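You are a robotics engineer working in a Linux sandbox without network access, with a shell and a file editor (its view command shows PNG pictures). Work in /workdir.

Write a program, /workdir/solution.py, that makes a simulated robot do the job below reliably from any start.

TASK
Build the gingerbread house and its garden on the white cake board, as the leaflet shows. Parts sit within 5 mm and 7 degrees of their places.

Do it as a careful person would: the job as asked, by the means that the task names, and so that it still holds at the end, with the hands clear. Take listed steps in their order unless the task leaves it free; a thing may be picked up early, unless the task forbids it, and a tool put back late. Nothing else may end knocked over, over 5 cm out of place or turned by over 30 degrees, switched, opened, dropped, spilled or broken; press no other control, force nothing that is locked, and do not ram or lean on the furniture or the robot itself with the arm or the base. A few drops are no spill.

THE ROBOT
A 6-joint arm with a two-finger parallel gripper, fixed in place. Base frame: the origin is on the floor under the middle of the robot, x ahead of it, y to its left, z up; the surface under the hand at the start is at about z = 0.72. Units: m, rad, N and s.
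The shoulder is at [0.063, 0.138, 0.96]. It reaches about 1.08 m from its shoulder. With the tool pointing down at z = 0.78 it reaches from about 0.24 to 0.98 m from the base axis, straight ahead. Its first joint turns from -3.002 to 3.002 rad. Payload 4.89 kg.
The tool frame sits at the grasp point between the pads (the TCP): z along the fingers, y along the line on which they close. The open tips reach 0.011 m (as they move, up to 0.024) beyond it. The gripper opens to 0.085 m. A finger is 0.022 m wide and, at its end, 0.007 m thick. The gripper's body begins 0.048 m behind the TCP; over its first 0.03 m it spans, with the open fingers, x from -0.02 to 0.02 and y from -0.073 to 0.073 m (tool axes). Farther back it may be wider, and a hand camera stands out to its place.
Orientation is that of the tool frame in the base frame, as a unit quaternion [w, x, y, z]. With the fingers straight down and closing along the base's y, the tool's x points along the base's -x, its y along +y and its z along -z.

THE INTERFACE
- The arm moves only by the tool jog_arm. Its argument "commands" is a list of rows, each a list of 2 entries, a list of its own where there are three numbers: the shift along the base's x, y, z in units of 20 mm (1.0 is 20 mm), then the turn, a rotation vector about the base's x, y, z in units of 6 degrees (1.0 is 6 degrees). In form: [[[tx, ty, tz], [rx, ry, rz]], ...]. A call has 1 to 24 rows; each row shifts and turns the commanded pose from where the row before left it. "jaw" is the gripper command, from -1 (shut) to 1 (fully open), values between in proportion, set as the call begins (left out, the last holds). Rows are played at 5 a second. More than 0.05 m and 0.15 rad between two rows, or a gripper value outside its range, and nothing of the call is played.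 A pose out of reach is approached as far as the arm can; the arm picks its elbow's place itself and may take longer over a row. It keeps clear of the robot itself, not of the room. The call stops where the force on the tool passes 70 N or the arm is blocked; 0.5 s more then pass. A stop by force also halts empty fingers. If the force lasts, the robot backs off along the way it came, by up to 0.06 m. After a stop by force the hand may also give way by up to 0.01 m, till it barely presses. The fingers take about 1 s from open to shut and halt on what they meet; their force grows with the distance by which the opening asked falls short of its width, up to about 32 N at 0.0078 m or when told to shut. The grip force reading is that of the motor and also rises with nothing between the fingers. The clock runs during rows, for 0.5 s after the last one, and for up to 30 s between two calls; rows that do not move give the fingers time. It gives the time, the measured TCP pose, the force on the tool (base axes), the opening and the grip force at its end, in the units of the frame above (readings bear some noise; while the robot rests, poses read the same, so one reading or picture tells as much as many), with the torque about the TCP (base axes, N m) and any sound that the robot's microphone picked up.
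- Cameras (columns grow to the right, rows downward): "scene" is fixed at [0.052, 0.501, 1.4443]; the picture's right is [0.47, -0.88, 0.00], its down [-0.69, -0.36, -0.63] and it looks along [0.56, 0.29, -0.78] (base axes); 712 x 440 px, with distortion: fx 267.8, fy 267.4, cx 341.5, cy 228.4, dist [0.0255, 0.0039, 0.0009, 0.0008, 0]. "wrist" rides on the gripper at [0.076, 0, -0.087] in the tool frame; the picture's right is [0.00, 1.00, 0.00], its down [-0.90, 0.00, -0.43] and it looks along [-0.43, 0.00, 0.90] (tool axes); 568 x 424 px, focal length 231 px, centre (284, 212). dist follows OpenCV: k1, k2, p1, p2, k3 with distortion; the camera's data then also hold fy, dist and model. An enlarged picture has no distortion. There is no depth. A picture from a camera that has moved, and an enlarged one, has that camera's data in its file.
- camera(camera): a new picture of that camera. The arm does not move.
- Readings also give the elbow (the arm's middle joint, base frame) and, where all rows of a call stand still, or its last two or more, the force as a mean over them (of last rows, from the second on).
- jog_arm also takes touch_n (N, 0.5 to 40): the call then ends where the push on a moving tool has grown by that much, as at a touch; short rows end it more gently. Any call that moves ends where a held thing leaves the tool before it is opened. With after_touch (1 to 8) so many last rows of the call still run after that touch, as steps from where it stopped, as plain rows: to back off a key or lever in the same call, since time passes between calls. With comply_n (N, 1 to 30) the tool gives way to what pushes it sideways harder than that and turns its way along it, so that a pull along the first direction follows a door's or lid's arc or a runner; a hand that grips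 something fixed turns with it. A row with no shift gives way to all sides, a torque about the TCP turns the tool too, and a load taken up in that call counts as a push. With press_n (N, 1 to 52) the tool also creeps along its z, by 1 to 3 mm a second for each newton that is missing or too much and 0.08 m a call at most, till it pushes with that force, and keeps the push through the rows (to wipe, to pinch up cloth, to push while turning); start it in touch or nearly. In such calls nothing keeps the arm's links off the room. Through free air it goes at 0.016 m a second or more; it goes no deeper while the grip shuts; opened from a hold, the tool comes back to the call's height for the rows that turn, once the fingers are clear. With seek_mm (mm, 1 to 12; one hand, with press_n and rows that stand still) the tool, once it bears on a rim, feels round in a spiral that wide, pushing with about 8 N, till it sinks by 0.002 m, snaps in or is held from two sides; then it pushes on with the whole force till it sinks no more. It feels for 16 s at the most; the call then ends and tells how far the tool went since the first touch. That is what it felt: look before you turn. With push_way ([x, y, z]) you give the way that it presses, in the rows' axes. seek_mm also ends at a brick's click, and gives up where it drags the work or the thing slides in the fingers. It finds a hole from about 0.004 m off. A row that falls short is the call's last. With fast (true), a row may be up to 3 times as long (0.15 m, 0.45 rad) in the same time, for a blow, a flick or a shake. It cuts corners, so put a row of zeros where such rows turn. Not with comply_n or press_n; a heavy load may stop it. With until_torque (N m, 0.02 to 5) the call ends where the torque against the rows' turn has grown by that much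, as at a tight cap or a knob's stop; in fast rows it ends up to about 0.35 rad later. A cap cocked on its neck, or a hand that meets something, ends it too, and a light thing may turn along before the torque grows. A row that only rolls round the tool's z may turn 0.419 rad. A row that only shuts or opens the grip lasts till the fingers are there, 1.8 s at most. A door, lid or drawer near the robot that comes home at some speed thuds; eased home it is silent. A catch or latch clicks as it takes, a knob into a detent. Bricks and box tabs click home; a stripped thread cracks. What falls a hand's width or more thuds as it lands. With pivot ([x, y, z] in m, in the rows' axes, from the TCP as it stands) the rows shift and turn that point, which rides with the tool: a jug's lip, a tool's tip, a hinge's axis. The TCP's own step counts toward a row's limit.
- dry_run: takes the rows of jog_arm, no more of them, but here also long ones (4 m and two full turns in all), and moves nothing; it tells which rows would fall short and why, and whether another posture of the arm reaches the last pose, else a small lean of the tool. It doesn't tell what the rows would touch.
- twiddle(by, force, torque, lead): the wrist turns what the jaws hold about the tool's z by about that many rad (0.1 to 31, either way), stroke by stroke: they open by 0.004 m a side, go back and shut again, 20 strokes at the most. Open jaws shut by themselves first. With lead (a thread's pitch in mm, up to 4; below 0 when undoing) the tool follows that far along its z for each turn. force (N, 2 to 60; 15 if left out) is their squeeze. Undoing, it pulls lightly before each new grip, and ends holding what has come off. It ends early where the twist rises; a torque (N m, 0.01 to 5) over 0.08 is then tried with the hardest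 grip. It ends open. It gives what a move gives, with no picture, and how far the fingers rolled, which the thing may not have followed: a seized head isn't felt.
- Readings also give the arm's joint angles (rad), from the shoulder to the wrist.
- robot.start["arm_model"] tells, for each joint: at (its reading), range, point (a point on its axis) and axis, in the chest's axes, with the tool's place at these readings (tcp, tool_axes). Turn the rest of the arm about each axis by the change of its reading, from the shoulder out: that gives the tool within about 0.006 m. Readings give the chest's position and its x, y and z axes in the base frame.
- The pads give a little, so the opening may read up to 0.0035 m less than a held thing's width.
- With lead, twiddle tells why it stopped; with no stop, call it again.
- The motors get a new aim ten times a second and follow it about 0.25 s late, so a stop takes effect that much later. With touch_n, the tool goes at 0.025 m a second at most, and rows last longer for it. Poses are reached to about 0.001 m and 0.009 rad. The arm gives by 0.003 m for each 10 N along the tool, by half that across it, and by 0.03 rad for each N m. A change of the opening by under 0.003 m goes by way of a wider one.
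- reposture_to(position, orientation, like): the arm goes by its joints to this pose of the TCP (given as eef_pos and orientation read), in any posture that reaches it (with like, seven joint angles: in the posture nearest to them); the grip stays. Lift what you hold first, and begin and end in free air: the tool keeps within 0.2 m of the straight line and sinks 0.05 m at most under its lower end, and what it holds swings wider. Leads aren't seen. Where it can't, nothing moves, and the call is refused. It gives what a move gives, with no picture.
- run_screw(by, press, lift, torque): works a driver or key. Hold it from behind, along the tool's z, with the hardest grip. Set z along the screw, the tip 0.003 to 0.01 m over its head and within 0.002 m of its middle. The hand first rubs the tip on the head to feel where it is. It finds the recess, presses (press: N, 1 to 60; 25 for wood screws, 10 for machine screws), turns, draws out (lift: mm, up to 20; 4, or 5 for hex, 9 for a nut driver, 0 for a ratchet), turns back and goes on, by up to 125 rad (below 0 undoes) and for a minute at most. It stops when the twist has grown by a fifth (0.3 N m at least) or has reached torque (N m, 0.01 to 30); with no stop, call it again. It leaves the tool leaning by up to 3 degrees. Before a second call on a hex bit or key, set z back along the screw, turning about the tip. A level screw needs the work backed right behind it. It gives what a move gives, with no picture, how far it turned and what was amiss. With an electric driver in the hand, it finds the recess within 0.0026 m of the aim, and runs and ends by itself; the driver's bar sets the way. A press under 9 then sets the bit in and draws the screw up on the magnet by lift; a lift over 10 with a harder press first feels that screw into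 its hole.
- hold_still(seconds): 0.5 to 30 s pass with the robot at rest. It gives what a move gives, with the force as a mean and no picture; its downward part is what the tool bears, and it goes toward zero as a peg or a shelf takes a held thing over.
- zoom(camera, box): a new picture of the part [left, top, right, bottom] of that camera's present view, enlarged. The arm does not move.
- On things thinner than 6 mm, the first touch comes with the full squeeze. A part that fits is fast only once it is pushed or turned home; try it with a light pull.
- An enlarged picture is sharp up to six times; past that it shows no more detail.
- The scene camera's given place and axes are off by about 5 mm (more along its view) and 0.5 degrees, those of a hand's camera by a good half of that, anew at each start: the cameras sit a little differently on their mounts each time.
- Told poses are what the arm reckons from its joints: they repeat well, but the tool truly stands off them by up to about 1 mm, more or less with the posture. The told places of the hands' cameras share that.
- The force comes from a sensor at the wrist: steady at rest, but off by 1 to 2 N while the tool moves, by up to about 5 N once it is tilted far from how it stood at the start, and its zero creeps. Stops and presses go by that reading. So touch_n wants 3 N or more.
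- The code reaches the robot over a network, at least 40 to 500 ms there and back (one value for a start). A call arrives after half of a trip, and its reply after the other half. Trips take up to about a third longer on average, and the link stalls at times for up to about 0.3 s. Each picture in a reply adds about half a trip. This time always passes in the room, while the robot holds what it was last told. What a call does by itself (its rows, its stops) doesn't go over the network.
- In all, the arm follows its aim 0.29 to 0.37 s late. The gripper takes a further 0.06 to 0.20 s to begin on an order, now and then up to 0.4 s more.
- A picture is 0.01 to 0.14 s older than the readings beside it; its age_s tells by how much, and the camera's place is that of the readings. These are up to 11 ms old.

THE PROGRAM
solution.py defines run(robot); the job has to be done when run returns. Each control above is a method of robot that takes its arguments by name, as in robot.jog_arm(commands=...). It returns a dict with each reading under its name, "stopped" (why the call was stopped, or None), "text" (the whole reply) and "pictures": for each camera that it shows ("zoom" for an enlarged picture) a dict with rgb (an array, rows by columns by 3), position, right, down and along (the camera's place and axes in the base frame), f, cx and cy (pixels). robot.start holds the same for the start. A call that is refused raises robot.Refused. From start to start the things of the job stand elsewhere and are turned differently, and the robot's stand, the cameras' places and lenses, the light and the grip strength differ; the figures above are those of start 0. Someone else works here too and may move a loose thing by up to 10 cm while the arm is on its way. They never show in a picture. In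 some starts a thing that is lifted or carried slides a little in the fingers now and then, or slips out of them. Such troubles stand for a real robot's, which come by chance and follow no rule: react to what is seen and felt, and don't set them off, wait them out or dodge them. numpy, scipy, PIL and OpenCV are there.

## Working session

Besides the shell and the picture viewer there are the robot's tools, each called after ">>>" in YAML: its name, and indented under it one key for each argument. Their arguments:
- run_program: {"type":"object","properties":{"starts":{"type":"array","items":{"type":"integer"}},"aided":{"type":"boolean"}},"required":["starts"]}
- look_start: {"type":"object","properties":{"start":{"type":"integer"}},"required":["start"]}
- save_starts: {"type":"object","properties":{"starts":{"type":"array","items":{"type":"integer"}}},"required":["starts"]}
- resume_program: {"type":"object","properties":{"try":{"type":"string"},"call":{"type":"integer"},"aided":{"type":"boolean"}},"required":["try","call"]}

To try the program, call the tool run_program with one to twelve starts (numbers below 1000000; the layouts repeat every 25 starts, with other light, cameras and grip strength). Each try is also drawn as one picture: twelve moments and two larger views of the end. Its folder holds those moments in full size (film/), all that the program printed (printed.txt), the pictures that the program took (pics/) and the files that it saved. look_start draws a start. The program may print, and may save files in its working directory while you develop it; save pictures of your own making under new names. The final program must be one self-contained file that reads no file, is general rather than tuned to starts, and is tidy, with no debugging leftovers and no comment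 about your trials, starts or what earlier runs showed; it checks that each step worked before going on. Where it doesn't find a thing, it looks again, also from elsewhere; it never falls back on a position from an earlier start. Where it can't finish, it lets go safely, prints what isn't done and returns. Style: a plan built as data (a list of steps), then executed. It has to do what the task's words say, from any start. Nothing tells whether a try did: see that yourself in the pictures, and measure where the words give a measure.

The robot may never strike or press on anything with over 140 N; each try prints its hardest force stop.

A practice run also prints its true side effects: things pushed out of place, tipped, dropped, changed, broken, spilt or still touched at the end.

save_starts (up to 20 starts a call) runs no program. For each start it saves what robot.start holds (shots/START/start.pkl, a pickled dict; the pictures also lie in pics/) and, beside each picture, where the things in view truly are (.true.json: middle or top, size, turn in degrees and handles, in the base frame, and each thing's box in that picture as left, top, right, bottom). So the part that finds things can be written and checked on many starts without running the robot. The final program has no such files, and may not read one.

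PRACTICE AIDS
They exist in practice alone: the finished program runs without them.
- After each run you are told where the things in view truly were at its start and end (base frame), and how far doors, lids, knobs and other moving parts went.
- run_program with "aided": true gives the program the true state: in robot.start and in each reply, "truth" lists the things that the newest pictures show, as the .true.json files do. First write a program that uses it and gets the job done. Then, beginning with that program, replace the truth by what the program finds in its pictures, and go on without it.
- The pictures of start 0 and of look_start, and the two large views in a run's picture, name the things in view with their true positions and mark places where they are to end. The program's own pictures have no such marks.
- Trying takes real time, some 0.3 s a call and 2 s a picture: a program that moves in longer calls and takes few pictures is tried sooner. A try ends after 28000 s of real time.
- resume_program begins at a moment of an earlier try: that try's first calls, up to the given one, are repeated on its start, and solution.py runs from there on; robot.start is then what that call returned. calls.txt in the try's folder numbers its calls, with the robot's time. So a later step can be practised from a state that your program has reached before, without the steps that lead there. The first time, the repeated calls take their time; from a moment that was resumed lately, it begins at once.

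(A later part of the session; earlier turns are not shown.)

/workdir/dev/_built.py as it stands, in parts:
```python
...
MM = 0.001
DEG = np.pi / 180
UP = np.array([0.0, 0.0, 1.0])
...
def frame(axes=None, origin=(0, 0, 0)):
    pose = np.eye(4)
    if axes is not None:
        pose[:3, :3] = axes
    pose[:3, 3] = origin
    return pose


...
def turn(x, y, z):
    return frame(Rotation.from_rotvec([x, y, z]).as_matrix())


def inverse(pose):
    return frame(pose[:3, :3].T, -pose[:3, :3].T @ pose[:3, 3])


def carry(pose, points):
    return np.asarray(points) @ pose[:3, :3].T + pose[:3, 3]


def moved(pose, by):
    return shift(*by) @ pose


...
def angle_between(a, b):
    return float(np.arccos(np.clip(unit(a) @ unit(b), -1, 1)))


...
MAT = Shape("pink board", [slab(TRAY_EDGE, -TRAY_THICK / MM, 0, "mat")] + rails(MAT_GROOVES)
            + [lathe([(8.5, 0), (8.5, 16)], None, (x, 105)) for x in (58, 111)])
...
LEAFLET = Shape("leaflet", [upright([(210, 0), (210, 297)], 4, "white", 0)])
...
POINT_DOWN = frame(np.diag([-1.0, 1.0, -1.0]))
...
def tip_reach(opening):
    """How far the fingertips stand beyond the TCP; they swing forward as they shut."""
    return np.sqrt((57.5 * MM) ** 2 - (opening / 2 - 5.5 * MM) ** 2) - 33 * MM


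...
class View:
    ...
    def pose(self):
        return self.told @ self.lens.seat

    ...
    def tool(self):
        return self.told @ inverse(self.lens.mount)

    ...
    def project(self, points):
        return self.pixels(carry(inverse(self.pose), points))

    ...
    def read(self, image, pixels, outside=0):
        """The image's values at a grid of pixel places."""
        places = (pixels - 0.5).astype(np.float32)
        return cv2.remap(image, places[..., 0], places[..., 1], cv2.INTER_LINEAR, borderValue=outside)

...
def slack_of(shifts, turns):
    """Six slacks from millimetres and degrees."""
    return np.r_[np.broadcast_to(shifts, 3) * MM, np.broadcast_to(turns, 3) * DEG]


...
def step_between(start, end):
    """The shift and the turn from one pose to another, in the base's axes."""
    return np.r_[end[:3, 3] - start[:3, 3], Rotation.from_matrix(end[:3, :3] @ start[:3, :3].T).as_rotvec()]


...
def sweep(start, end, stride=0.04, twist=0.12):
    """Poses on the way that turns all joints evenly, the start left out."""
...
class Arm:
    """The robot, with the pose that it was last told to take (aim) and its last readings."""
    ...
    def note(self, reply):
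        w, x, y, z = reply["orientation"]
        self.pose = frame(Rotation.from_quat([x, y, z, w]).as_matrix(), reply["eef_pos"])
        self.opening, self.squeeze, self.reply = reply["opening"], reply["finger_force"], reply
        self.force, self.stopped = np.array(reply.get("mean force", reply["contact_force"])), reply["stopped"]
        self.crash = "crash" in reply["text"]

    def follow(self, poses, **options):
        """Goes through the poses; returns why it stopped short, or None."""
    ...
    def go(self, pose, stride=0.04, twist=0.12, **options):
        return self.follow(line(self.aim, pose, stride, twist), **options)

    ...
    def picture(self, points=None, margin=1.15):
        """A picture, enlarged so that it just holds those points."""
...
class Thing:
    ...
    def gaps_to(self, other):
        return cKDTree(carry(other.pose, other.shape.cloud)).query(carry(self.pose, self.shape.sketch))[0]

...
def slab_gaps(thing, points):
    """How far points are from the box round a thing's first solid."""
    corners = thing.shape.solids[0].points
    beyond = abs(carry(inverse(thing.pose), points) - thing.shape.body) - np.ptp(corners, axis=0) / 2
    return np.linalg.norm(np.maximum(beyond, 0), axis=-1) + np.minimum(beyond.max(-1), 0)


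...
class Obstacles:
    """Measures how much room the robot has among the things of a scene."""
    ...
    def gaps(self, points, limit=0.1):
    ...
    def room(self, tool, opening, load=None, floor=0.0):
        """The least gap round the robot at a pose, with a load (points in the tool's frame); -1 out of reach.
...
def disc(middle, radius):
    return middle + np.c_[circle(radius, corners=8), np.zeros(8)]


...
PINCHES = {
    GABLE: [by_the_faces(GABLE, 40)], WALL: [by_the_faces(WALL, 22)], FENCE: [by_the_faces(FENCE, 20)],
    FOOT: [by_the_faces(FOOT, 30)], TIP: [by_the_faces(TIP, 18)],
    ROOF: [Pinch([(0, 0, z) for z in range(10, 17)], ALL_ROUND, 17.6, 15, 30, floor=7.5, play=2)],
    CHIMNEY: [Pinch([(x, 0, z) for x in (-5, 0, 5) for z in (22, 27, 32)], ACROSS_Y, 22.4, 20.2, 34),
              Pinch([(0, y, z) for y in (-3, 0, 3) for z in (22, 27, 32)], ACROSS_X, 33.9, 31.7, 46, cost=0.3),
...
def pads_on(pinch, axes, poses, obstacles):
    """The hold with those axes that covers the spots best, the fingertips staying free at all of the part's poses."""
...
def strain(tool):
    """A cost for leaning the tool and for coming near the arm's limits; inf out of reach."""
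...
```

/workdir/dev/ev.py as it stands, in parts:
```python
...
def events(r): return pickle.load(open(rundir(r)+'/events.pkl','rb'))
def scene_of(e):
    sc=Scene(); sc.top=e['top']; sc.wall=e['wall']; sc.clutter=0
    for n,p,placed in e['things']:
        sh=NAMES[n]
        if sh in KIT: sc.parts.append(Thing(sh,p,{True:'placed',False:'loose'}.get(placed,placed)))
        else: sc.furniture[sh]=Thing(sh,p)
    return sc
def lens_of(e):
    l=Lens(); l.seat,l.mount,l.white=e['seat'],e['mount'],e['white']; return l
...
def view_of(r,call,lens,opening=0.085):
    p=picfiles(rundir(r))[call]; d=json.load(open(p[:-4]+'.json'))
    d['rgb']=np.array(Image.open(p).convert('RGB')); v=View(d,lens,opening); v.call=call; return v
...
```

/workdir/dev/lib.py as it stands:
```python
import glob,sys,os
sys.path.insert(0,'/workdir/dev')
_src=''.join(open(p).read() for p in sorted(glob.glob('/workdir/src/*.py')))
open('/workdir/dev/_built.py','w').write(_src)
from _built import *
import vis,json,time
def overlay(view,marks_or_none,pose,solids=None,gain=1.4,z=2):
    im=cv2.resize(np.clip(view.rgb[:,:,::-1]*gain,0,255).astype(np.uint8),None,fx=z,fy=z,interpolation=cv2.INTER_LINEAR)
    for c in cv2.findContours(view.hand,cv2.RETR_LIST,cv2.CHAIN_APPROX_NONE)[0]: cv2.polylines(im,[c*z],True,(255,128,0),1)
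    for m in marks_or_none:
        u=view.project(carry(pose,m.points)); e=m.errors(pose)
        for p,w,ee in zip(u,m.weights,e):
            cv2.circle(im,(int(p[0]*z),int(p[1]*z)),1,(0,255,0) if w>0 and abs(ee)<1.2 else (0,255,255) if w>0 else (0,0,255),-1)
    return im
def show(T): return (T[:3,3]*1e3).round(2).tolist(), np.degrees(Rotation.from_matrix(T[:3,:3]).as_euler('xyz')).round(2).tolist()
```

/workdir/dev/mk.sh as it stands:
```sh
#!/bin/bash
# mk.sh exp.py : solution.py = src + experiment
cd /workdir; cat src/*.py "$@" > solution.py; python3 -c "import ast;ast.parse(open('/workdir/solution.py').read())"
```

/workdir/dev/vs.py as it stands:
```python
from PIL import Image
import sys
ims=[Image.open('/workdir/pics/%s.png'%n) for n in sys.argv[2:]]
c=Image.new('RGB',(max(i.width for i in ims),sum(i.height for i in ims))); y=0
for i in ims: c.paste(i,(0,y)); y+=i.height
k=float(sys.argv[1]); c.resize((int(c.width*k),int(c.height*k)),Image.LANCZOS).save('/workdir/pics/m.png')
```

```bash
cd /workdir; cat src/f_find.py
```

```text
# ---------------------------------------------------------------- searching pictures for things

class Field:
    """How strongly pictures show a colour at the points over a level patch of the table."""

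    def __init__(self, views, colour, patch, half, step, hidden=None, ground=None):
        self.step, self.layers, self.slices = step, {}, {}
        self.unknown = {"pale": 0.5, "white": 0.5, "dark": 0.1}.get(colour, 0.2)
        self.size = tuple(int(2 * length / step) + 1 for length in half)
        self.corner = patch @ shift(-half[0], -half[1], 0)
        self.images = {}
        for view in views:
            scale = view.scale(view.on_plane(view.size / 2, patch[2, 3]))
            weight = 1 - (hidden[view] if hidden else view.hand).astype(np.float32)
            image = np.dstack([view.shows(colour, scale) * weight, weight]) * np.float32(scale * MM)
            self.images[view] = cv2.GaussianBlur(image, (0, 0), max(0.4 * step * scale, 0.3))
        cells = np.stack(np.meshgrid(*map(np.arange, self.size), [0]), -1)[:, :, 0]
        self.places = carry(self.corner, cells * step)
        self.floors = np.round(ground(self.places) / step).astype(int) if ground else np.zeros(cells.shape[:2], int)

    def slice(self, height):
        if height not in self.slices:
            total = np.zeros(self.size[::-1] + (2,), np.float32)
            for view, image in self.images.items():
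                local = inverse(view.pose) @ self.corner
                lens = np.array([[view.f, 0, view.centre[0] - 0.5], [0, view.f, view.centre[1] - 0.5], [0, 0, 1]])
                plane = np.c_[local[:3, :2] * self.step, local[:3, 3] + local[:3, 2] * height * self.step]
                total += cv2.warpPerspective(image, lens @ plane, self.size, flags=cv2.INTER_LINEAR | cv2.WARP_INVERSE_MAP)
            self.slices[height] = (total[..., 0] + 0.05 * self.unknown) / (total[..., 1] + 0.05)
        return self.slices[height]

    def layer(self, height):
        """The values so many steps above the ground."""
        if height not in self.layers:
            self.layers[height] = sum(self.slice(height + floor) * (self.floors == floor)
                                      for floor in np.unique(self.floors)).astype(np.float32)
        return self.layers[height]

    def scan(self, inside, outside, yaws, count=1, allowed=True, apart=0.012):
        """The best level poses for a pattern of points that should show the colour and points that should not."""
        points = np.vstack([inside, outside])
        weights = np.r_[np.full(len(inside), 1 / len(inside)), np.full(len(outside), -1 / len(outside))]
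        pad = int(np.linalg.norm(points[:, :2], axis=1).max() / self.step) + 2
        heights = np.round(points[:, 2] / self.step).astype(int)
        layers = {k: np.pad(self.layer(k), pad, constant_values=self.unknown) for k in set(heights)}
        wide, deep = self.size
        best, best_yaw = np.full((deep, wide), -1, np.float32), np.zeros((deep, wide), np.float32)
        for yaw in yaws:
            cells = np.round(carry(turn(0, 0, yaw), points)[:, :2] / self.step).astype(int) + pad
            total = np.zeros((deep, wide), np.float32)
            for (i, j), k, weight in zip(cells, heights, weights):
                cv2.scaleAdd(layers[k][j:j + deep, i:i + wide], weight, total, total)
            best_yaw[total > best] = yaw
            best = np.maximum(best, total)
        best = np.where(allowed, best, -1).astype(np.float32)
        rows, columns = np.nonzero(best == cv2.dilate(best, np.ones((2 * int(apart / self.step) + 1,) * 2, np.uint8)))
        peaks = [(rows[k], columns[k]) for k in np.argsort(-best[rows, columns])[:count]]
        return [(best[j, i], self.corner @ shift(*self.step * np.array([i, j, self.floors[j, i]])) @ turn(0, 0, best_yaw[j, i]))
                for j, i in peaks]


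def along(outline, gap, z=0.0):
    """Points all round an outline (mm), in metres."""
    sides = zip(outline, np.roll(outline, -1, 0))
    points = np.vstack([np.linspace(a, b, int(np.linalg.norm(b - a) / gap) + 1, endpoint=False) for a, b in sides])
    return np.c_[points, np.full(len(points), z)] * MM


def patch_at(point, z):
    return shift(point[0], point[1], z)


def find_board(views, near, span, yaws):
    """The cake board by the pattern of its slots, within span of a point of its top; or None."""
    field = Field(views, "dark", patch_at(near, near[2]), (span + 0.17, span + 0.17), 3 * MM)
    slots = np.vstack([along(inset(slot, 3.3), 12) for slot in SLOTS])
    plain = np.vstack([along(inset(slot, -6), 16) for slot in SLOTS] + [along(inset(BOARD_EDGE, 8), 30)])
    plain = plain[cKDTree(slots).query(plain)[0] > 8 * MM]
    allowed = np.linalg.norm(field.places - near, axis=2) < span
    fits = [fit_board(pose, views, slack_of(5, (1, 1, 3)), (3, 3, 1.5, 0.7))
            for score, pose in field.scan(scattered(slots, 50), scattered(plain, 70), yaws, 3, allowed) if score > 0.15]
    return max((found for found in fits if found.good(0.55, 40)), key=lambda found: found.count, default=None)


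def white_of(board, views):
    spots = carry(board, along(inset(BOARD_EDGE, 9), 10))
    tints = [tint_of(view.read(cv2.blur(view.rgb, (5, 5)), view.project(spots)[None])[0][
                         view.at(view.hand, view.project(spots)) == 0]) for view in views]
    return np.median(np.vstack(tints), axis=0)


def calibrate(lens, sightings):
    """Sets the camera's seat so that all views agree on the board; returns its pose. sightings: view -> board's pose."""
    marks = [m for view, pose in sightings.items() for m in board_marks(view, pose, 2.5, view.hand)]
    first, units = next(iter(sightings.values())), slack_of(3, 0.3)

    def misfits(steps):
        lens.seat = nudged(np.eye(4), steps[:6] * units)
        board = nudged(first, steps[6:] * units)
        return np.concatenate([0.15 * m.weights * m.errors(board) for m in marks] + [0.3 * steps[:6], steps[9:11]])

    steps = least_squares(misfits, np.zeros(12)).x
    steps = least_squares(misfits, steps, loss="soft_l1", f_scale=0.1).x
    misfits(steps)
    return nudged(first, steps[6:] * units)


def find_tray(shape, scene, views, hidden):
    """A parts board by its outline and by the dark grooves between its rails; or None."""
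    patch = patch_at(scene.board[:3, 3], scene.top + TRAY_THICK)
    grooves = down_the_middle(GROOVES[shape], 12) + RAIL_HIGH / 2 * UP
    ridges = np.vstack([grooves + (0, side, 0) for side in (-8 * MM, 8 * MM)]) + RAIL_HIGH / 2 * UP
    yaws = [quarter * np.pi / 2 + lean * DEG for quarter in range(4) for lean in (-2, 0, 2)]
    best, most = None, 0.03
    for colour in ("mat",) if shape is MAT else ("white", "pale"):
        field = Field(views, colour, patch, (0.7, 0.7), 6 * MM, hidden)
        free = (np.linalg.norm(field.places - patch[:3, 3], axis=2) < 0.5) & (scene.ground(field.places) == 0)
        for _, pose in field.scan(*(along(inset(TRAY_EDGE, by), 20) for by in (7, -8)), np.arange(0, np.pi, 3 * DEG), 4, free, 0.05):
            dark = Field(views, "dark", pose, (0.23, 0.23), 2 * MM, hidden)
            away = np.linalg.norm(dark.places - pose[:3, 3], axis=2)
            for score, pose in [peak for span in (0.012, 0.09) for peak in dark.scan(grooves, ridges, yaws, 1, away < span)]:
                found = fit_shape(shape, pose, views, slack_of((10, 10, 0.3), (0.1, 0.1, 3)), (14, 8, 4, 2), hidden)
                if found.good(0.35, 60) and score * found.share > most:
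                    best, most = Thing(shape, found.pose), score * found.share
    return best


def landmarks(first, second):
    """The points in space at which two views show the same mark."""
    sift, found = cv2.SIFT_create(contrastThreshold=0.02), []
    for view in (first, second):
        grey = np.clip(view.rgb.mean(2) * 110 / np.median(view.rgb[view.hand == 0]), 0, 255).astype(np.uint8)
        found.append(sift.detectAndCompute(grey, 1 - view.hand))
    pairs = cv2.BFMatcher(crossCheck=True).match(found[0][1], found[1][1])
    pixels = np.array([(found[0][0][pair.queryIdx].pt, found[1][0][pair.trainIdx].pt) for pair in pairs]) + 0.25
    a, b = first.rays(pixels[:, 0]), second.rays(pixels[:, 1])
    between, normal = second.pose[:3, 3] - first.pose[:3, 3], np.cross(a, b)
    depth = (np.cross(between, b) * normal).sum(1) / (normal ** 2).sum(1)
    return (first.pose[:3, 3] + depth[:, None] * a)[(abs(unit(normal) @ between) < 3 * MM) & (depth > 0)]


def find_leaflet(scene, views):
    """The leaflet by its print: the only marks that lie in a leaning plane behind the cake board."""
    patch = patch_at(scene.board[:3, 3], scene.top) @ turn(0, 0, heading(scene.board[:3, 3] - AXIS) - np.pi / 2)
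    points = carry(inverse(patch), np.vstack([landmarks(*pair) for pair in combinations(views, 2)]))
    points = points[(abs(points - (0, 0.35, 0.15)) < (0.5, 0.3, 0.13)).all(1)]
    best, on_it = None, points[:0]
    for yaw in np.arange(-45, 45) * DEG:
        plane = turn(0, 0, yaw) @ turn(-LEAFLET_LEAN, 0, 0)
        depths = points @ plane[:3, 1]
        for near in abs(depths[:, None] - depths[::4]).T < 5 * MM:
            if near.sum() > len(on_it):
                best, on_it = plane, points[near]
    if len(on_it) < 25:
        return None
    local = carry(inverse(best), on_it)
    depth = local[:, 1].mean() + 2 * MM
    across = np.sort(local[:, 0])
    counts = np.searchsorted(across, across + 0.41) - np.arange(len(across))
    middle = (across[counts.argmax()] + across[counts.argmax() + counts.max() - 1]) / 2
    return Thing(LEAFLET, patch @ best @ shift(middle, depth, depth * np.tan(LEAFLET_LEAN)))


def find_wall(scene, views, hidden):
    """Where the table top ends beyond the pink board, as a pose whose x points into the wall."""
    mat = scene.furniture[MAT].pose
    outward = heading(mat[:3, 3] - scene.board[:3, 3])
    yaw = min((heading(mat[:3, 0]) + k * np.pi / 2 for k in range(4)), key=lambda angle: abs(wrapped(angle - outward)))
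    patch = patch_at(mat[:3, 3], scene.top) @ turn(0, 0, yaw)
    field = Field(views, "pale", patch @ shift(0.4, 0, 0), (0.3, 0.3), 4 * MM, hidden)
    beyond = np.array([(x, y, 0) for x in (0.005, 0.012, 0.02) for y in np.linspace(-0.16, 0.16, 17)])
    ahead = carry(inverse(patch), field.places)
    score, pose = field.scan(beyond, beyond * (-1, 1, 1), np.arange(-6, 7) * DEG, 1, (ahead[..., 0] > 0.15) & (abs(ahead[..., 1]) < 0.005))[0]
    return pose if score > 0.04 else None


@lru_cache(maxsize=None)
def pattern(shape, rest):
    """The colour that a resting shape shows from above, points on that part of it, and points in the air round it."""
    pose = resting(shape, RESTS[shape][rest][0])
    solid = int(shape is CHIMNEY and rest == 0)
    cloud = carry(pose, shape.clouds[solid])
    body = cloud.mean(0) + 0.85 * (cloud - cloud.mean(0))
    planes = ConvexHull(carry(pose, shape.solids[solid].points)).equations
    box = np.stack(np.meshgrid(*[np.arange(a - 0.016, b + 0.017, 3 * MM) for a, b in zip(body.min(0), body.max(0))]), -1)
    box = box.reshape(-1, 3)
    outside = (box @ planes[:, :3].T + planes[:, 3]).max(1)
    abreast = (box[:, 2] > max(cloud[:, 2].min(), 0)) & (box[:, 2] < body[:, 2].max() + (1 if solid else 8) * MM)
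    count = 20 if shape.radius < 0.015 or shape is LOLLIPOP else 40
    return shape.solids[solid].colour, scattered(body, count), scattered(box[abreast & (abs(outside - 6 * MM) < 2 * MM)], count)


def with_stick(pose, views, hidden):
    """A lollipop's pose with its ball fitted, and turned to where the pictures show its stick."""
    def marker(view, trial, reach):
        return outline_marks(view, LOLLIPOP.solids[:1], trial, reach, hidden[view])

    about = frame(origin=carry(pose, LOLLIPOP.body))
    ball = carry(fit(pose, views, marker, slack_of(5, 0.01), np.array([5, 2.5, 1]) * MM, about).pose, LOLLIPOP.body)
    ways = np.array([np.cos(rise) * level(bearing) + np.sin(rise) * UP for rise in np.arange(-32, 21, 4) * DEG
                     for bearing in np.arange(0, 360, 3) * DEG])
    points = ball + ways[:, None] * np.linspace(16, 58, 15)[:, None] * MM
    total, seen = 0, 0
    for view in views:
        width, pixels = view.scale(ball) * MM, view.project(points)
        logs = np.log(cv2.GaussianBlur(view.rgb, (0, 0), max(width, 0.5)) + 5)
        aside = unit(pixels[:, -1:] - pixels[:, :1])[..., ::-1] * [-1, 1] * 5.5 * width
        ridge = np.minimum(*[(view.read(logs, pixels) - view.read(logs, pixels + k * aside))[..., 1:].mean(-1) for k in (-1, 1)])
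        shown = (view.at(hidden[view], pixels) == 0) & (np.linalg.norm(pixels - view.project(ball), axis=-1) > 14 * width)
        total, seen = total + (np.clip(ridge, -0.1, 0.3) * shown).sum(1), seen + shown.sum(1)
    return frame(origin=ball) @ swing(UP, -ways[(total / (seen + 10)).argmax()]) @ shift(*-LOLLIPOP.body)


def floor_under(scene, thing):
    """The height below which a standing part is hidden by the rails or the slot that it stands in."""
    ground = scene.ground(thing.middle)
    if ground > TRAY_THICK:
        return scene.top + ground + (MM if thing.upright else -0.01)
    return scene.top + ground + RAIL_HIGH + 3 * MM if thing.shape.flat and thing.upright else -np.inf


def refit(scene, thing, views, slack, reaches, hidden=None):
    """A fit of the thing's outline to pictures, with its fill."""
    shape, floor = thing.shape, floor_under(scene, thing)
    hidden = hidden or {view: scene.hidden(view, thing) for view in views}
    found = fit_shape(shape, thing.pose, views, slack, reaches, hidden, floor, frame(origin=thing.middle))
    body = carry(found.pose, shape.body + 0.8 * (scattered(shape.clouds[0], 60) - shape.body))
    fills = [np.zeros(0)]
    for view in views:
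        pixels = view.project(body[body[:, 2] > floor])
        pixels = pixels[view.at(view.silhouette(shape.solids[1:], found.pose, hidden[view] & COVERED), pixels) == 0]
        if len(pixels):
            colours = view.read(cv2.blur(view.rgb, (3, 3)), pixels[None])[0]
            fills.append(softly(view.lens.kinship(colours, shape.colour) + 0.05, 0.04))
    fills = np.concatenate(fills)
    found.fill = min(fills.sum() / (len(fills) + 2) / (0.7 if shape.flat or shape is ROOF else 0.85), 1)
    return found


def candidates(scene, shape, views, patch, half, step, count):
    """Things of a shape that the pictures may show over a patch, each with its merit."""
    hidden = {view: scene.hidden(view) for view in views}
    fields = {colour: Field(views, colour, patch, half, step, hidden, scene.ground)
              for colour in {pattern(shape, rest)[0] for rest in range(len(RESTS[shape]))}}
    for rest, (tipped, period) in enumerate(RESTS[shape]):
        colour, inside, outside = pattern(shape, rest)
        field, apart = fields[colour], max(0.012, 0.4 * shape.radius)
        yaws = np.arange(0, period, (7.5 if shape.radius > 0.03 else 15) * DEG) if period and shape is not LOLLIPOP else [0]
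        peaks = field.scan(inside, outside, yaws, count, apart=apart)
        for tray in (tray for tray in GROOVES if tray in scene.furniture and shape.flat and rest == 0):
            local = inverse(patch) @ scene.furniture[tray].pose
            grooves = cKDTree(carry(patch @ local, down_the_middle(GROOVES[tray], 3))[:, :2])
            peaks += field.scan(inside, outside, [heading(local[:3, 0])], count, grooves.query(field.places[..., :2])[0] < 5 * MM, apart)
        for score, place in peaks:
            thing = Thing(shape, place @ resting(shape, tipped))
            near = [view for view in views if view.holds(thing.middle)]
            if score > 0.1 and near:
                if shape is LOLLIPOP:
                    thing.pose = with_stick(thing.pose, near, hidden)
                found = refit(scene, thing, near, slack_of((5, 5, 3), (3, 3, 12)), (5, 4, 2, 1, 0.6), hidden)
                yield found.merit, Thing(shape, found.pose)


def search(scene, views, patch, half, step, least):
    """Adds to the scene those of its missing parts that the pictures surely show over a patch.

    Returns the points at which they may show others, the likeliest first.
    """
    finds = []
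    for sure in (0.75, least):
        finds = sorted((find for shape in KIT if scene.missing(shape)
                        for find in candidates(scene, shape, views, patch, half, step, 2 * scene.missing(shape) + 2)),
                       key=lambda find: -find[0] - 2 * find[1].shape.radius)
        for merit, thing in finds:
            if merit > sure and scene.admits(thing):
                scene.parts.append(thing.squared())
    return [thing.middle for merit, thing in finds if merit > 0.3 and scene.admits(thing)]
```

```bash
cd /workdir/dev; python3 ev.py 550 90 94 120; cp ../pics/m.png ../pics/a.png; python3 ev.py 558 211 223 227; python3 vs.py 0.8 a m; grep -A12 "STEP right wall" ../runs/023_start558/log.txt | grep -c . ; awk '/STEP right wall/{f=1} /STEP left roof/{f=0} f' ../runs/023_start558/log.txt | tail -8 | cut -c1-150
```

```text
13
      c133 t298 follow 41 {'touch_n': 3} z 788.8 F [-0.1, 0.1, 0.7] open 6.1 sq 6.5 stopped in row 15: the force on the tool changed by as much as was
      c134 t312 follow 3 {'press_n': 4, 'seek_mm': 3, 'push_way': [0, 0, -1]} z 786.7 F [-0.0, 0.7, 3.6] open 6.1 sq 7.1 stopped in row 3: it sank and
   release: on board [45.9, 34.2, -12.8] [-0.0, -0.8, -90.0] off [-1.33, 0.25, 1.24] [-0.5, 0.6, -0.0]
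      c135 t313 follow 1 {'jaw': 12.0} z 786.8 F [-0.6, 0.6, 0.3] open 11.9 sq 0.1 
   refit c139 wall merit 0.07 fill 1.00 n 3/19 moved [-0.24, 0.26, 0.29] [-0.5, -0.0, -0.3]
   refit c141 wall merit 0.74 fill 1.00 n 25/29 moved [-0.33, 0.45, 0.34] [-2.4, 1.7, -4.5]
   board c141 share 1.00 n 73 [-0.92, -0.18, 0.19] [-0.0, -0.0, -0.2] True
   CHECK right wall True 1.0 mm 5.3 deg [47.1, 34.5, -13.8] [0.7, -2.9, -94.4]
```

View /workdir/pics/m.png

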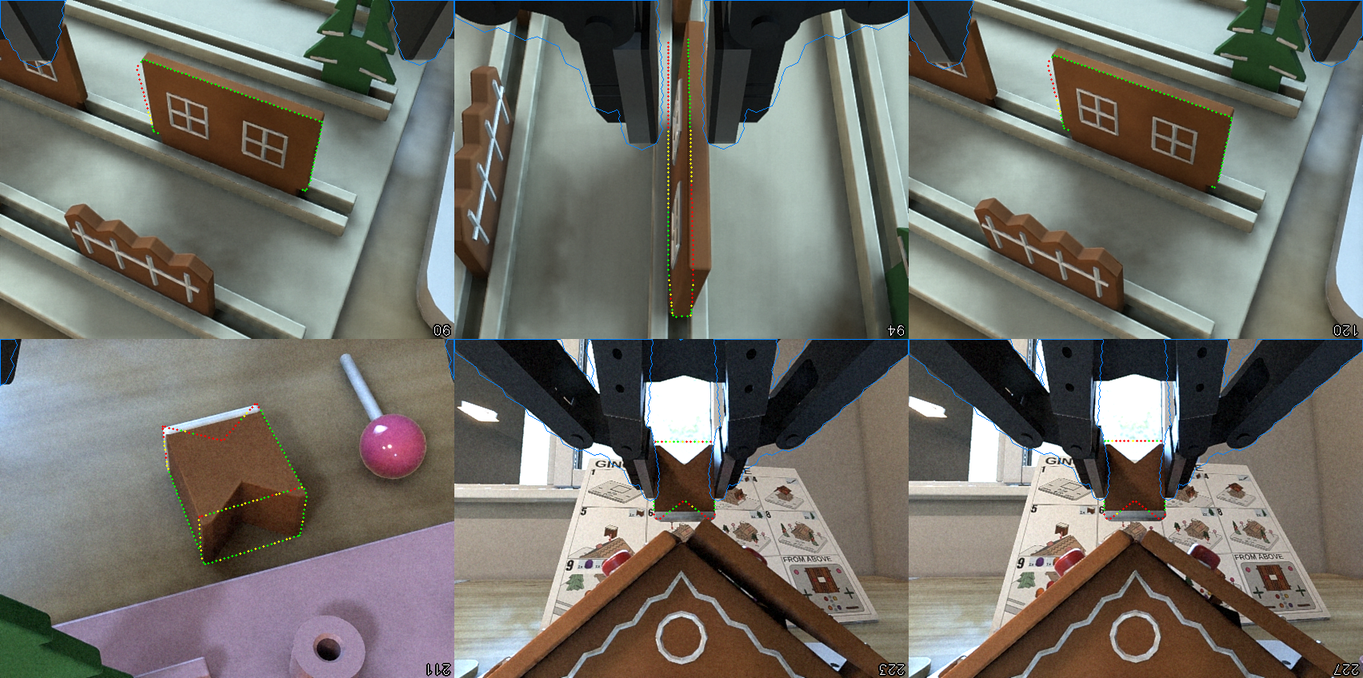

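```bash
cd /workdir/dev; cat > t21.py <<'E'
from ev import *
E=events(sys.argv[1]); e=[e for e in E if e['kind']=='noplan'][0]; sc=scene_of(e)
th=next(t for t in sc.parts if np.allclose(t.pose,e['prior'])); goal=e['goal']
mat=sc.furniture[MAT].pose
print('on mat',show(inverse(mat)@th.pose),'ball',carry(inverse(mat),th.middle)*1e3, 'wall',sc.wall is not None and carry(inverse(sc.wall),th.middle))
for t in sc.parts:
    if t is not th and th.gaps_to(t).min()<0.05: print(t.shape.name,th.gaps_to(t).min())
ob=Obstacles(sc,th); print('leaflet gap',slab_gaps(sc.furniture[LEAFLET],th.middle),'gap',ob.gaps(carry(th.pose,th.shape.cloud)).min())
pinch=PINCHES[th.shape][0]; out=[]
for axes in pinch.axes:
    rough=frame(axes[:3,:3],pinch.spots.mean(0)-tip_reach(pinch.width)*axes[:3,2]); tool=th.pose@rough
    if abs(tool[2,1])<0.45 and strain(tool)<np.inf:
        hold,c=pads_on(pinch,axes,(th.pose,),ob); out.append((round(c,2),round(ob.room(th.pose@hold,pinch.open)*1e3,1),round(angle_between(tool[:3,2],-UP)/DEG),round(tool[2,1],2)))
print(sorted(out)[:20],len(out))
for d in sorted(glob.glob('/workdir/runs/023_*'))[:3]:
    r=[]
    for e in events(d):
        if e['kind']=='load':
            v=view_of(d,e['views'][0][0],lens_of(e)); r.append(step_between(e['aim'],v.tool)/slack_of(1,1))
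        if len(r)>7: break
    print(np.round(r,2).tolist())
E
python3 t21.py 551
```

```text
on mat ([115.28, 174.9, -7.56], [-0.09, -80.42, 119.3]) ball [144.68814968 122.30949567   2.6120346 ] wall [-0.16108209  0.12914094  0.01151809]
leaflet gap 0.38162620736450714 gap -0.0005615672992501652
[(np.float64(0.52), np.float64(-7.2), 15, np.float64(-0.26)), (np.float64(0.52), np.float64(-7.2), 15, np.float64(0.26)), (np.float64(0.8), np.float64(2.6), 18, np.float64(-0.26)), (np.float64(0.8), np.float64(2.6), 18, np.float64(0.26)), (np.float64(0.85), np.float64(-16.1), 18, np.float64(-0.26)), (np.float64(0.85), np.float64(-16.1), 18, np.float64(0.26)), (np.float64(1.23), np.float64(2.4), 25, np.float64(-0.26)), (np.float64(1.23), np.float64(2.4), 25, np.float64(0.26)), (np.float64(1.25), np.float64(-29.5), 33, np.float64(-0.26)), (np.float64(1.25), np.float64(-29.5), 33, np.float64(0.26)), (np.float64(1.25), np.float64(-23.9), 25, np.float64(-0.26)), (np.float64(1.25), np.float64(-23.9), 25, np.float64(0.26)), (np.float64(1.45), np.float64(-39.3), 61, np.float64(-0.26)), (np.float64(1.45), np.float64(-39.3), 61, np.float64(0.26)), (np.float64(1.56), np.float64(-35.6), 52, np.float64(-0.26)), (np.float64(1.56), np.float64(-35.6), 52, np.float64(0.26)), (np.float64(1.69), np.float64(-32.7), 42, np.float64(-0.26)), (np.float64(1.69), np.float64(-32.7), 42, np.float64(0.26)), (np.float64(inf), np.float64(-24.5), 60, np.float64(0.0)), (np.float64(inf), np.float64(-23.6), 61, np.float64(-0.26))] 64
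[[1.16, -0.05, -0.39, 0.23, 0.07, 0.06], [1.25, -0.22, -0.79, 0.27, 0.05, -0.12], [0.92, 0.0, -3.84, -0.04, -0.02, 0.05], [0.76, 0.97, -3.67, -0.23, 0.18, 0.0], [0.01, -0.29, -0.09, 0.06, -0.09, 0.05], [-0.28, 0.85, -0.2, -0.11, 0.38, -0.04], [0.13, 0.04, -0.01, -0.05, -0.11, -0.15], [0.64, 0.21, 0.53, 0.3, 0.23, 0.26]]
[[-0.1, -1.45, -0.23, 0.16, -0.19, 0.09], [-0.46, -1.22, -0.85, -0.13, 0.08, 0.1], [-0.64, -0.73, -0.28, -0.01, 0.02, 0.12], [-0.6, -0.54, -1.27, -0.04, 0.03, 0.15], [-0.16, -0.3, -0.06, -0.05, 0.09, 0.1], [-0.76, 0.48, 0.33, -0.08, -0.3, 0.17], [0.48, 0.0, -0.13, -0.1, 0.08, 0.04], [0.23, 0.04, -0.14, -0.03, 0.11, 0.09]]
[[0.57, -0.53, -0.36, -0.17, 0.17, -0.02], [0.22, 0.03, 0.19, 0.31, 0.25, -0.0], [-0.19, -0.99, -0.79, 0.18, 0.18, 0.12], [0.51, -1.35, -0.79, -0.06, 0.06, -0.02], [-0.27, -0.21, -2.62, -0.31, 0.11, 0.24], [-0.22, 0.43, -2.58, -0.04, 0.14, 0.27], [0.49, -0.48, -2.88, -0.03, 0.05, 0.44], [0.75, -0.46, -2.94, 0.15, 0.31, 0.16]]
```

```bash
cd /workdir; cat > dev/exp14.py <<'E'

import pickle
def run(robot):
    arm=Arm(robot); out=[]
    home=frame(turn(0,0,45*DEG)[:3,:3]@POINT_DOWN[:3,:3],(0.45,0.42,1.0))
    arm.follow(sweep(arm.aim,home)); base=step_between(arm.aim,arm.pose)
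    def rec(tag):
        e=step_between(arm.aim,arm.pose); foot=carry(arm.pose,(0,0,0.08))-carry(arm.aim,(0,0,0.08))
        out.append('%-14s foot %s rot %s'%(tag,np.round(foot*1e3,2).tolist(),np.round(e[3:]/DEG,2).tolist()))
    rec('arrive')
    arm.note(robot.hold_still(seconds=1)); rec('wait1')
    arm.note(robot.hold_still(seconds=3)); rec('wait3')
    for tag,d,o in [('down10',(0,0,-10),{}),('down3',(0,0,-3),{}),('x+.3',(.3,0,0),{}),('x+.3',(.3,0,0),{}),('x+.6',(.6,0,0),{}),('x-.3',(-.3,0,0),{}),('x-.6',(-.6,0,0),{}),
                  ('down2t',(0,0,-2),dict(touch_n=3)),('down4t',(0,0,-4),dict(touch_n=3)),('y+.5',(0,.5,0),{}),('y-.5',(0,-.5,0),{}),('y+10',(0,10,0),{}),('down2',(0,0,-2),{}),('down4',(0,0,-4),{}),('x-10',(-10,0,0),{}),('down2',(0,0,-2),{}),('down4',(0,0,-4),{}),('down10',(0,0,-10),{}),('up5',(0,0,5),{}),('down5',(0,0,-5),{})]:
        arm.go(moved(arm.aim,np.array(d)*MM),1.5*MM,**o); rec(tag)
    print('\n'.join(out))
E
dev/mk.sh dev/exp14.py
```

```text
(no output)
```

>>> run_program:
  starts: [550]

```text
start 550: the program ran to its end; ended at 37 s after 23 calls; force stops 0; side effects: none; picture: runs/024_start550/film.png
truly, at the start (base frame, m): slotted cake board middle [0.48, 0.476, 0.729], turned -43.0 degrees; gingerbread gable middle [0.235, 0.709, 0.781], turned -45.0 degrees; gingerbread wall middle [0.172, 0.665, 0.759], turned -45.0 degrees; gingerbread roof middle [0.622, 0.259, 0.738], turned -45.0 degrees; gingerbread fence middle [0.13, 0.615, 0.751], turned -45.0 degrees; tree biscuit foot middle [0.333, 0.609, 0.762], turned -45.0 degrees; tree biscuit tip middle [0.672, 0.365, 0.766], turned -45.0 degrees; pink lollipop middle [0.837, 0.357, 0.727], turned -18.0 degrees; gingerbread gable middle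 [0.288, 0.762, 0.781], turned -45.0 degrees; gingerbread wall middle [0.257, 0.58, 0.759], turned -45.0 degrees; gingerbread roof middle [0.702, 0.18, 0.738], turned -45.0 degrees; gingerbread fence middle [0.208, 0.537, 0.751], turned -45.0 degrees; tree biscuit foot middle [0.387, 0.662, 0.762], turned -45.0 degrees; tree biscuit tip middle [0.73, 0.307, 0.766], turned -45.0 degrees; pink lollipop middle [0.812, 0.093, 0.727], turned -56.0 degrees; gingerbread chimney middle [0.879, 0.298, 0.741], turned 143.0 degrees
truly, at the end (base frame, m): slotted cake board middle [0.48, 0.476, 0.729], turned -43.0 degrees; gingerbread gable middle [0.235, 0.709, 0.781], turned -45.0 degrees; gingerbread wall middle [0.172, 0.665, 0.759], turned -45.0 degrees; gingerbread roof middle [0.622, 0.259, 0.738], turned -45.0 degrees; gingerbread fence middle [0.13, 0.615, 0.751], turned -45.0 degrees; tree biscuit foot middle [0.333, 0.609, 0.762], turned -45.0 degrees; tree biscuit tip middle [0.672, 0.365, 0.766], turned -45.0 degrees; pink lollipop middle [0.837, 0.357, 0.727], turned -18.0 degrees; gingerbread gable middle [0.288, 0.762, 0.781], turned -45.0 degrees; gingerbread wall middle [0.257, 0.58, 0.759], turned -45.0 degrees; gingerbread roof middle [0.702, 0.18, 0.738], turned -45.0 degrees; gingerbread fence middle [0.208, 0.537, 0.751], turned -45.0 degrees; tree biscuit foot middle [0.387, 0.662, 0.762], turned -45.0 degrees; tree biscuit tip middle [0.73, 0.307, 0.766], turned -45.0 degrees; gingerbread chimney middle [0.879, 0.298, 0.741], turned 143.0 degrees; red gumdrop middle [0.959, 0.139, 0.73], turned -47.0 degrees
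arrive         foot [0.37, -0.27, 0.3] rot [-0.19, 0.17, 0.03]
wait1          foot [0.11, 0.09, 0.4] rot [-0.15, 0.06, 0.03]
wait3          foot [0.11, 0.09, 0.4] rot [-0.15, 0.06, 0.03]
down10         foot [0.11, -0.01, 0.2] rot [-0.15, 0.06, 0.03]
down3          foot [0.21, -0.01, 0.3] rot [-0.15, 0.06, 0.03]
x+.3           foot [-0.09, -0.01, 0.3] rot [-0.15, 0.06, 0.03]
x+.3           foot [-0.39, -0.01, 0.3] rot [-0.15, 0.06, 0.03]
x+.6           foot [0.31, -0.21, 0.3] rot [-0.15, 0.06, 0.03]
x-.3           foot [0.61, -0.11, 0.3] rot [-0.15, 0.06, 0.03]
x-.6           foot [-0.19, 0.09, 0.5] rot [-0.15, 0.06, 0.03]
down2t         foot [-0.29, -0.01, 0.2] rot [-0.15, 0.06, 0.03]
down4t         foot [-0.09, -0.01, 0.9] rot [-0.15, 0.06, 0.03]
y+.5           foot [-0.19, -0.51, 0.9] rot [-0.15, 0.06, 0.03]
y-.5           foot [-0.19, -0.01, 0.9] rot [-0.15, 0.06, 0.03]
y+10           foot [0.03, -1.02, 0.3] rot [-0.3, 0.12, 0.03]
down2          foot [0.21, -0.81, 0.1] rot [-0.15, 0.06, 0.03]
down4          foot [0.21, -1.01, 0.2] rot [-0.15, 0.06, 0.03]
x-10           foot [0.21, -0.41, 0.3] rot [-0.15, 0.06, 0.03]
down2          foot [0.21, -0.41, 0.6] rot [-0.15, 0.06, 0.03]
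down4          foot [0.51, -0.51, 0.7] rot [-0.15, 0.06, 0.03]
down10         foot [0.41, -0.31, 0.4] rot [-0.15, 0.06, 0.03]
up5            foot [0.41, -0.51, 0.5] rot [-0.15, 0.06, 0.03]
down5          foot [0.31, -0.61, 0.7] rot [-0.15, 0.06, 0.03]
```

```bash
cd /workdir; cat > dev/exp14.py <<'E'

import pickle
def run(robot):
    arm=Arm(robot); out=[]
    home=frame(turn(0,0,45*DEG)[:3,:3]@POINT_DOWN[:3,:3],(0.47,0.45,0.86))
    arm.follow(sweep(arm.aim,moved(home,0.1*UP))); arm.go(home); arm.note(robot.hold_still(seconds=1))
    spot=carry(home,(0.0,0,0.122)); first=None
    def rec(tag,pic):
        nonlocal first
        foot=carry(arm.pose,(0,0,0.08))-carry(home,(0,0,0.08)); cmd=arm.aim[:3,3]-home[:3,3]; seen=''
        if pic:
            v=arm.picture(disc(spot,0.04)); g=np.stack(np.meshgrid(np.arange(-150,150),np.arange(-150,150),[0]),-1)[:,:,0]*0.2*MM+spot
            im=v.read(v.rgb,v.project(g)).mean(2).astype(np.float32)
            if first is None: first=im
            s,_=cv2.phaseCorrelate(cv2.GaussianBlur(first,(0,0),2),cv2.GaussianBlur(im,(0,0),2),cv2.createHanningWindow((300,300),cv2.CV_32F)); seen=np.round(np.array(s)*0.2,2).tolist()
            seen=(seen,np.round((carry(v.tool,(0,0,0.08))-carry(home,(0,0,0.08)))[:2]*1e3,2).tolist())
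        out.append('%s cmd %s got %s %s'%(tag,np.round(cmd[:2]*1e3,1).tolist(),np.round(foot[:2]*1e3,1).tolist(),seen))
    rec('0',1)
    for d in [(.3,0,0)]*6+[(-.3,0,0)]*5:
        arm.go(moved(arm.aim,np.array(d)*MM)); rec('s',1)
    for d in [(.3,0,0)]*4+[(0,.3,0)]*4+[(0,-.3,0)]*4:
        t=moved(arm.aim,np.array(d)*MM); arm.follow([moved(t,3*MM*UP),t,t]); rec('hop',0)
    for d in [(0,0,0)]*2+[(.3,0,0)]*3+[(0,.3,0)]*3+[(0,-.3,0)]*3:
        t=moved(arm.aim,np.array(d)*MM); arm.follow([moved(t,(-3*MM,3*MM,3*MM)),t,t]); rec('diag',0)
    print('\n'.join(out))
E
dev/mk.sh dev/exp14.py
```

```text
(no output)
```

>>> run_program:
  starts: [550]

```text
start 550: the program ran to its end; ended at 54 s after 49 calls; force stops 0; side effects: none; picture: runs/025_start550/film.png
truly, at the start (base frame, m): slotted cake board middle [0.48, 0.476, 0.729], turned -43.0 degrees; gingerbread gable middle [0.235, 0.709, 0.781], turned -45.0 degrees; gingerbread wall middle [0.172, 0.665, 0.759], turned -45.0 degrees; gingerbread roof middle [0.622, 0.259, 0.738], turned -45.0 degrees; gingerbread fence middle [0.13, 0.615, 0.751], turned -45.0 degrees; tree biscuit foot middle [0.333, 0.609, 0.762], turned -45.0 degrees; tree biscuit tip middle [0.672, 0.365, 0.766], turned -45.0 degrees; pink lollipop middle [0.837, 0.357, 0.727], turned -18.0 degrees; gingerbread gable middle [0.288, 0.762, 0.781], turned -45.0 degrees; gingerbread wall middle [0.257, 0.58, 0.759], turned -45.0 degrees; gingerbread roof middle [0.702, 0.18, 0.738], turned -45.0 degrees; gingerbread fence middle [0.208, 0.537, 0.751], turned -45.0 degrees; tree biscuit foot middle [0.387, 0.662, 0.762], turned -45.0 degrees; tree biscuit tip middle [0.73, 0.307, 0.766], turned -45.0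 degrees; pink lollipop middle [0.812, 0.093, 0.727], turned -56.0 degrees; gingerbread chimney middle [0.879, 0.298, 0.741], turned 143.0 degrees
truly, at the end (base frame, m): slotted cake board middle [0.48, 0.476, 0.729], turned -43.0 degrees; gingerbread gable middle [0.235, 0.709, 0.781], turned -45.0 degrees; gingerbread wall middle [0.172, 0.665, 0.759], turned -45.0 degrees; gingerbread roof middle [0.622, 0.259, 0.738], turned -45.0 degrees; gingerbread fence middle [0.13, 0.615, 0.751], turned -45.0 degrees; tree biscuit foot middle [0.333, 0.609, 0.762], turned -45.0 degrees; tree biscuit tip middle [0.672, 0.365, 0.766], turned -45.0 degrees; pink lollipop middle [0.837, 0.357, 0.727], turned -18.0 degrees; gingerbread gable middle [0.288, 0.762, 0.781], turned -45.0 degrees; gingerbread wall middle [0.257, 0.58, 0.759], turned -45.0 degrees; gingerbread roof middle [0.702, 0.18, 0.738], turned -45.0 degrees; gingerbread fence middle [0.208, 0.537, 0.751], turned -45.0 degrees; tree biscuit foot middle [0.387, 0.662, 0.762], turned -45.0 degrees; tree biscuit tip middle [0.73, 0.307, 0.766], turned -45.0 degrees; pink lollipop middle [0.812, 0.093, 0.727], turned -56.0 degrees; gingerbread chimney middle [0.879, 0.298, 0.741], turned 143.0 degrees
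0 cmd [0.0, 0.0] got [0.6, -0.2] ([0.0, 0.0], [0.57, -0.23])
s cmd [0.3, 0.0] got [0.6, -0.2] ([0.01, 0.03], [0.57, -0.23])
s cmd [0.6, 0.0] got [0.6, -0.2] ([0.02, 0.0], [0.58, -0.23])
s cmd [0.9, 0.0] got [0.6, -0.2] ([0.01, 0.03], [0.57, -0.23])
s cmd [1.2, 0.0] got [1.5, 0.5] ([-0.24, -0.02], [1.18, 0.42])
s cmd [1.5, 0.0] got [1.8, -0.4] ([-0.31, 0.39], [1.81, -0.04])
s cmd [1.8, 0.0] got [1.8, -0.3] ([-0.33, 0.4], [1.79, -0.09])
s cmd [1.5, 0.0] got [1.8, -0.3] ([-0.3, 0.38], [1.79, -0.11])
s cmd [1.2, 0.0] got [1.8, -0.3] ([-0.3, 0.38], [1.79, -0.15])
s cmd [0.9, 0.0] got [1.3, 0.5] ([-0.2, 0.35], [1.25, 0.53])
s cmd [0.6, 0.0] got [0.5, -0.4] ([-0.3, 0.35], [0.45, -0.16])
s cmd [0.3, 0.0] got [0.5, -0.5] ([-0.31, 0.32], [0.42, -0.21])
hop cmd [0.6, 0.0] got [0.5, -0.5] 
hop cmd [0.9, 0.0] got [1.1, -0.0] 
hop cmd [1.2, 0.0] got [1.0, 0.3] 
hop cmd [1.5, 0.0] got [1.4, -0.2] 
hop cmd [1.5, 0.3] got [1.4, -0.2] 
hop cmd [1.5, 0.6] got [1.7, 0.9] 
hop cmd [1.5, 0.9] got [1.7, 0.9] 
hop cmd [1.5, 1.2] got [1.7, 0.9] 
hop cmd [1.5, 0.9] got [1.6, 0.8] 
hop cmd [1.5, 0.6] got [1.6, 0.8] 
hop cmd [1.5, 0.3] got [1.5, 0.7] 
hop cmd [1.5, 0.0] got [2.1, 0.1] 
diag cmd [1.5, 0.0] got [1.8, -0.2] 
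diag cmd [1.5, 0.0] got [1.7, -0.1] 
diag cmd [1.8, 0.0] got [2.0, -0.5] 
diag cmd [2.1, 0.0] got [2.5, -0.2] 
diag cmd [2.4, 0.0] got [2.4, 0.2] 
diag cmd [2.4, 0.3] got [2.6, -0.1] 
diag cmd [2.4, 0.6] got [2.3, 0.2] 
diag cmd [2.4, 0.9] got [2.7, 1.4] 
diag cmd [2.4, 0.6] got [2.3, 0.3] 
diag cmd [2.4, 0.3] got [2.7, -0.1] 
diag cmd [2.4, 0.0] got [2.5, 0.1]
```

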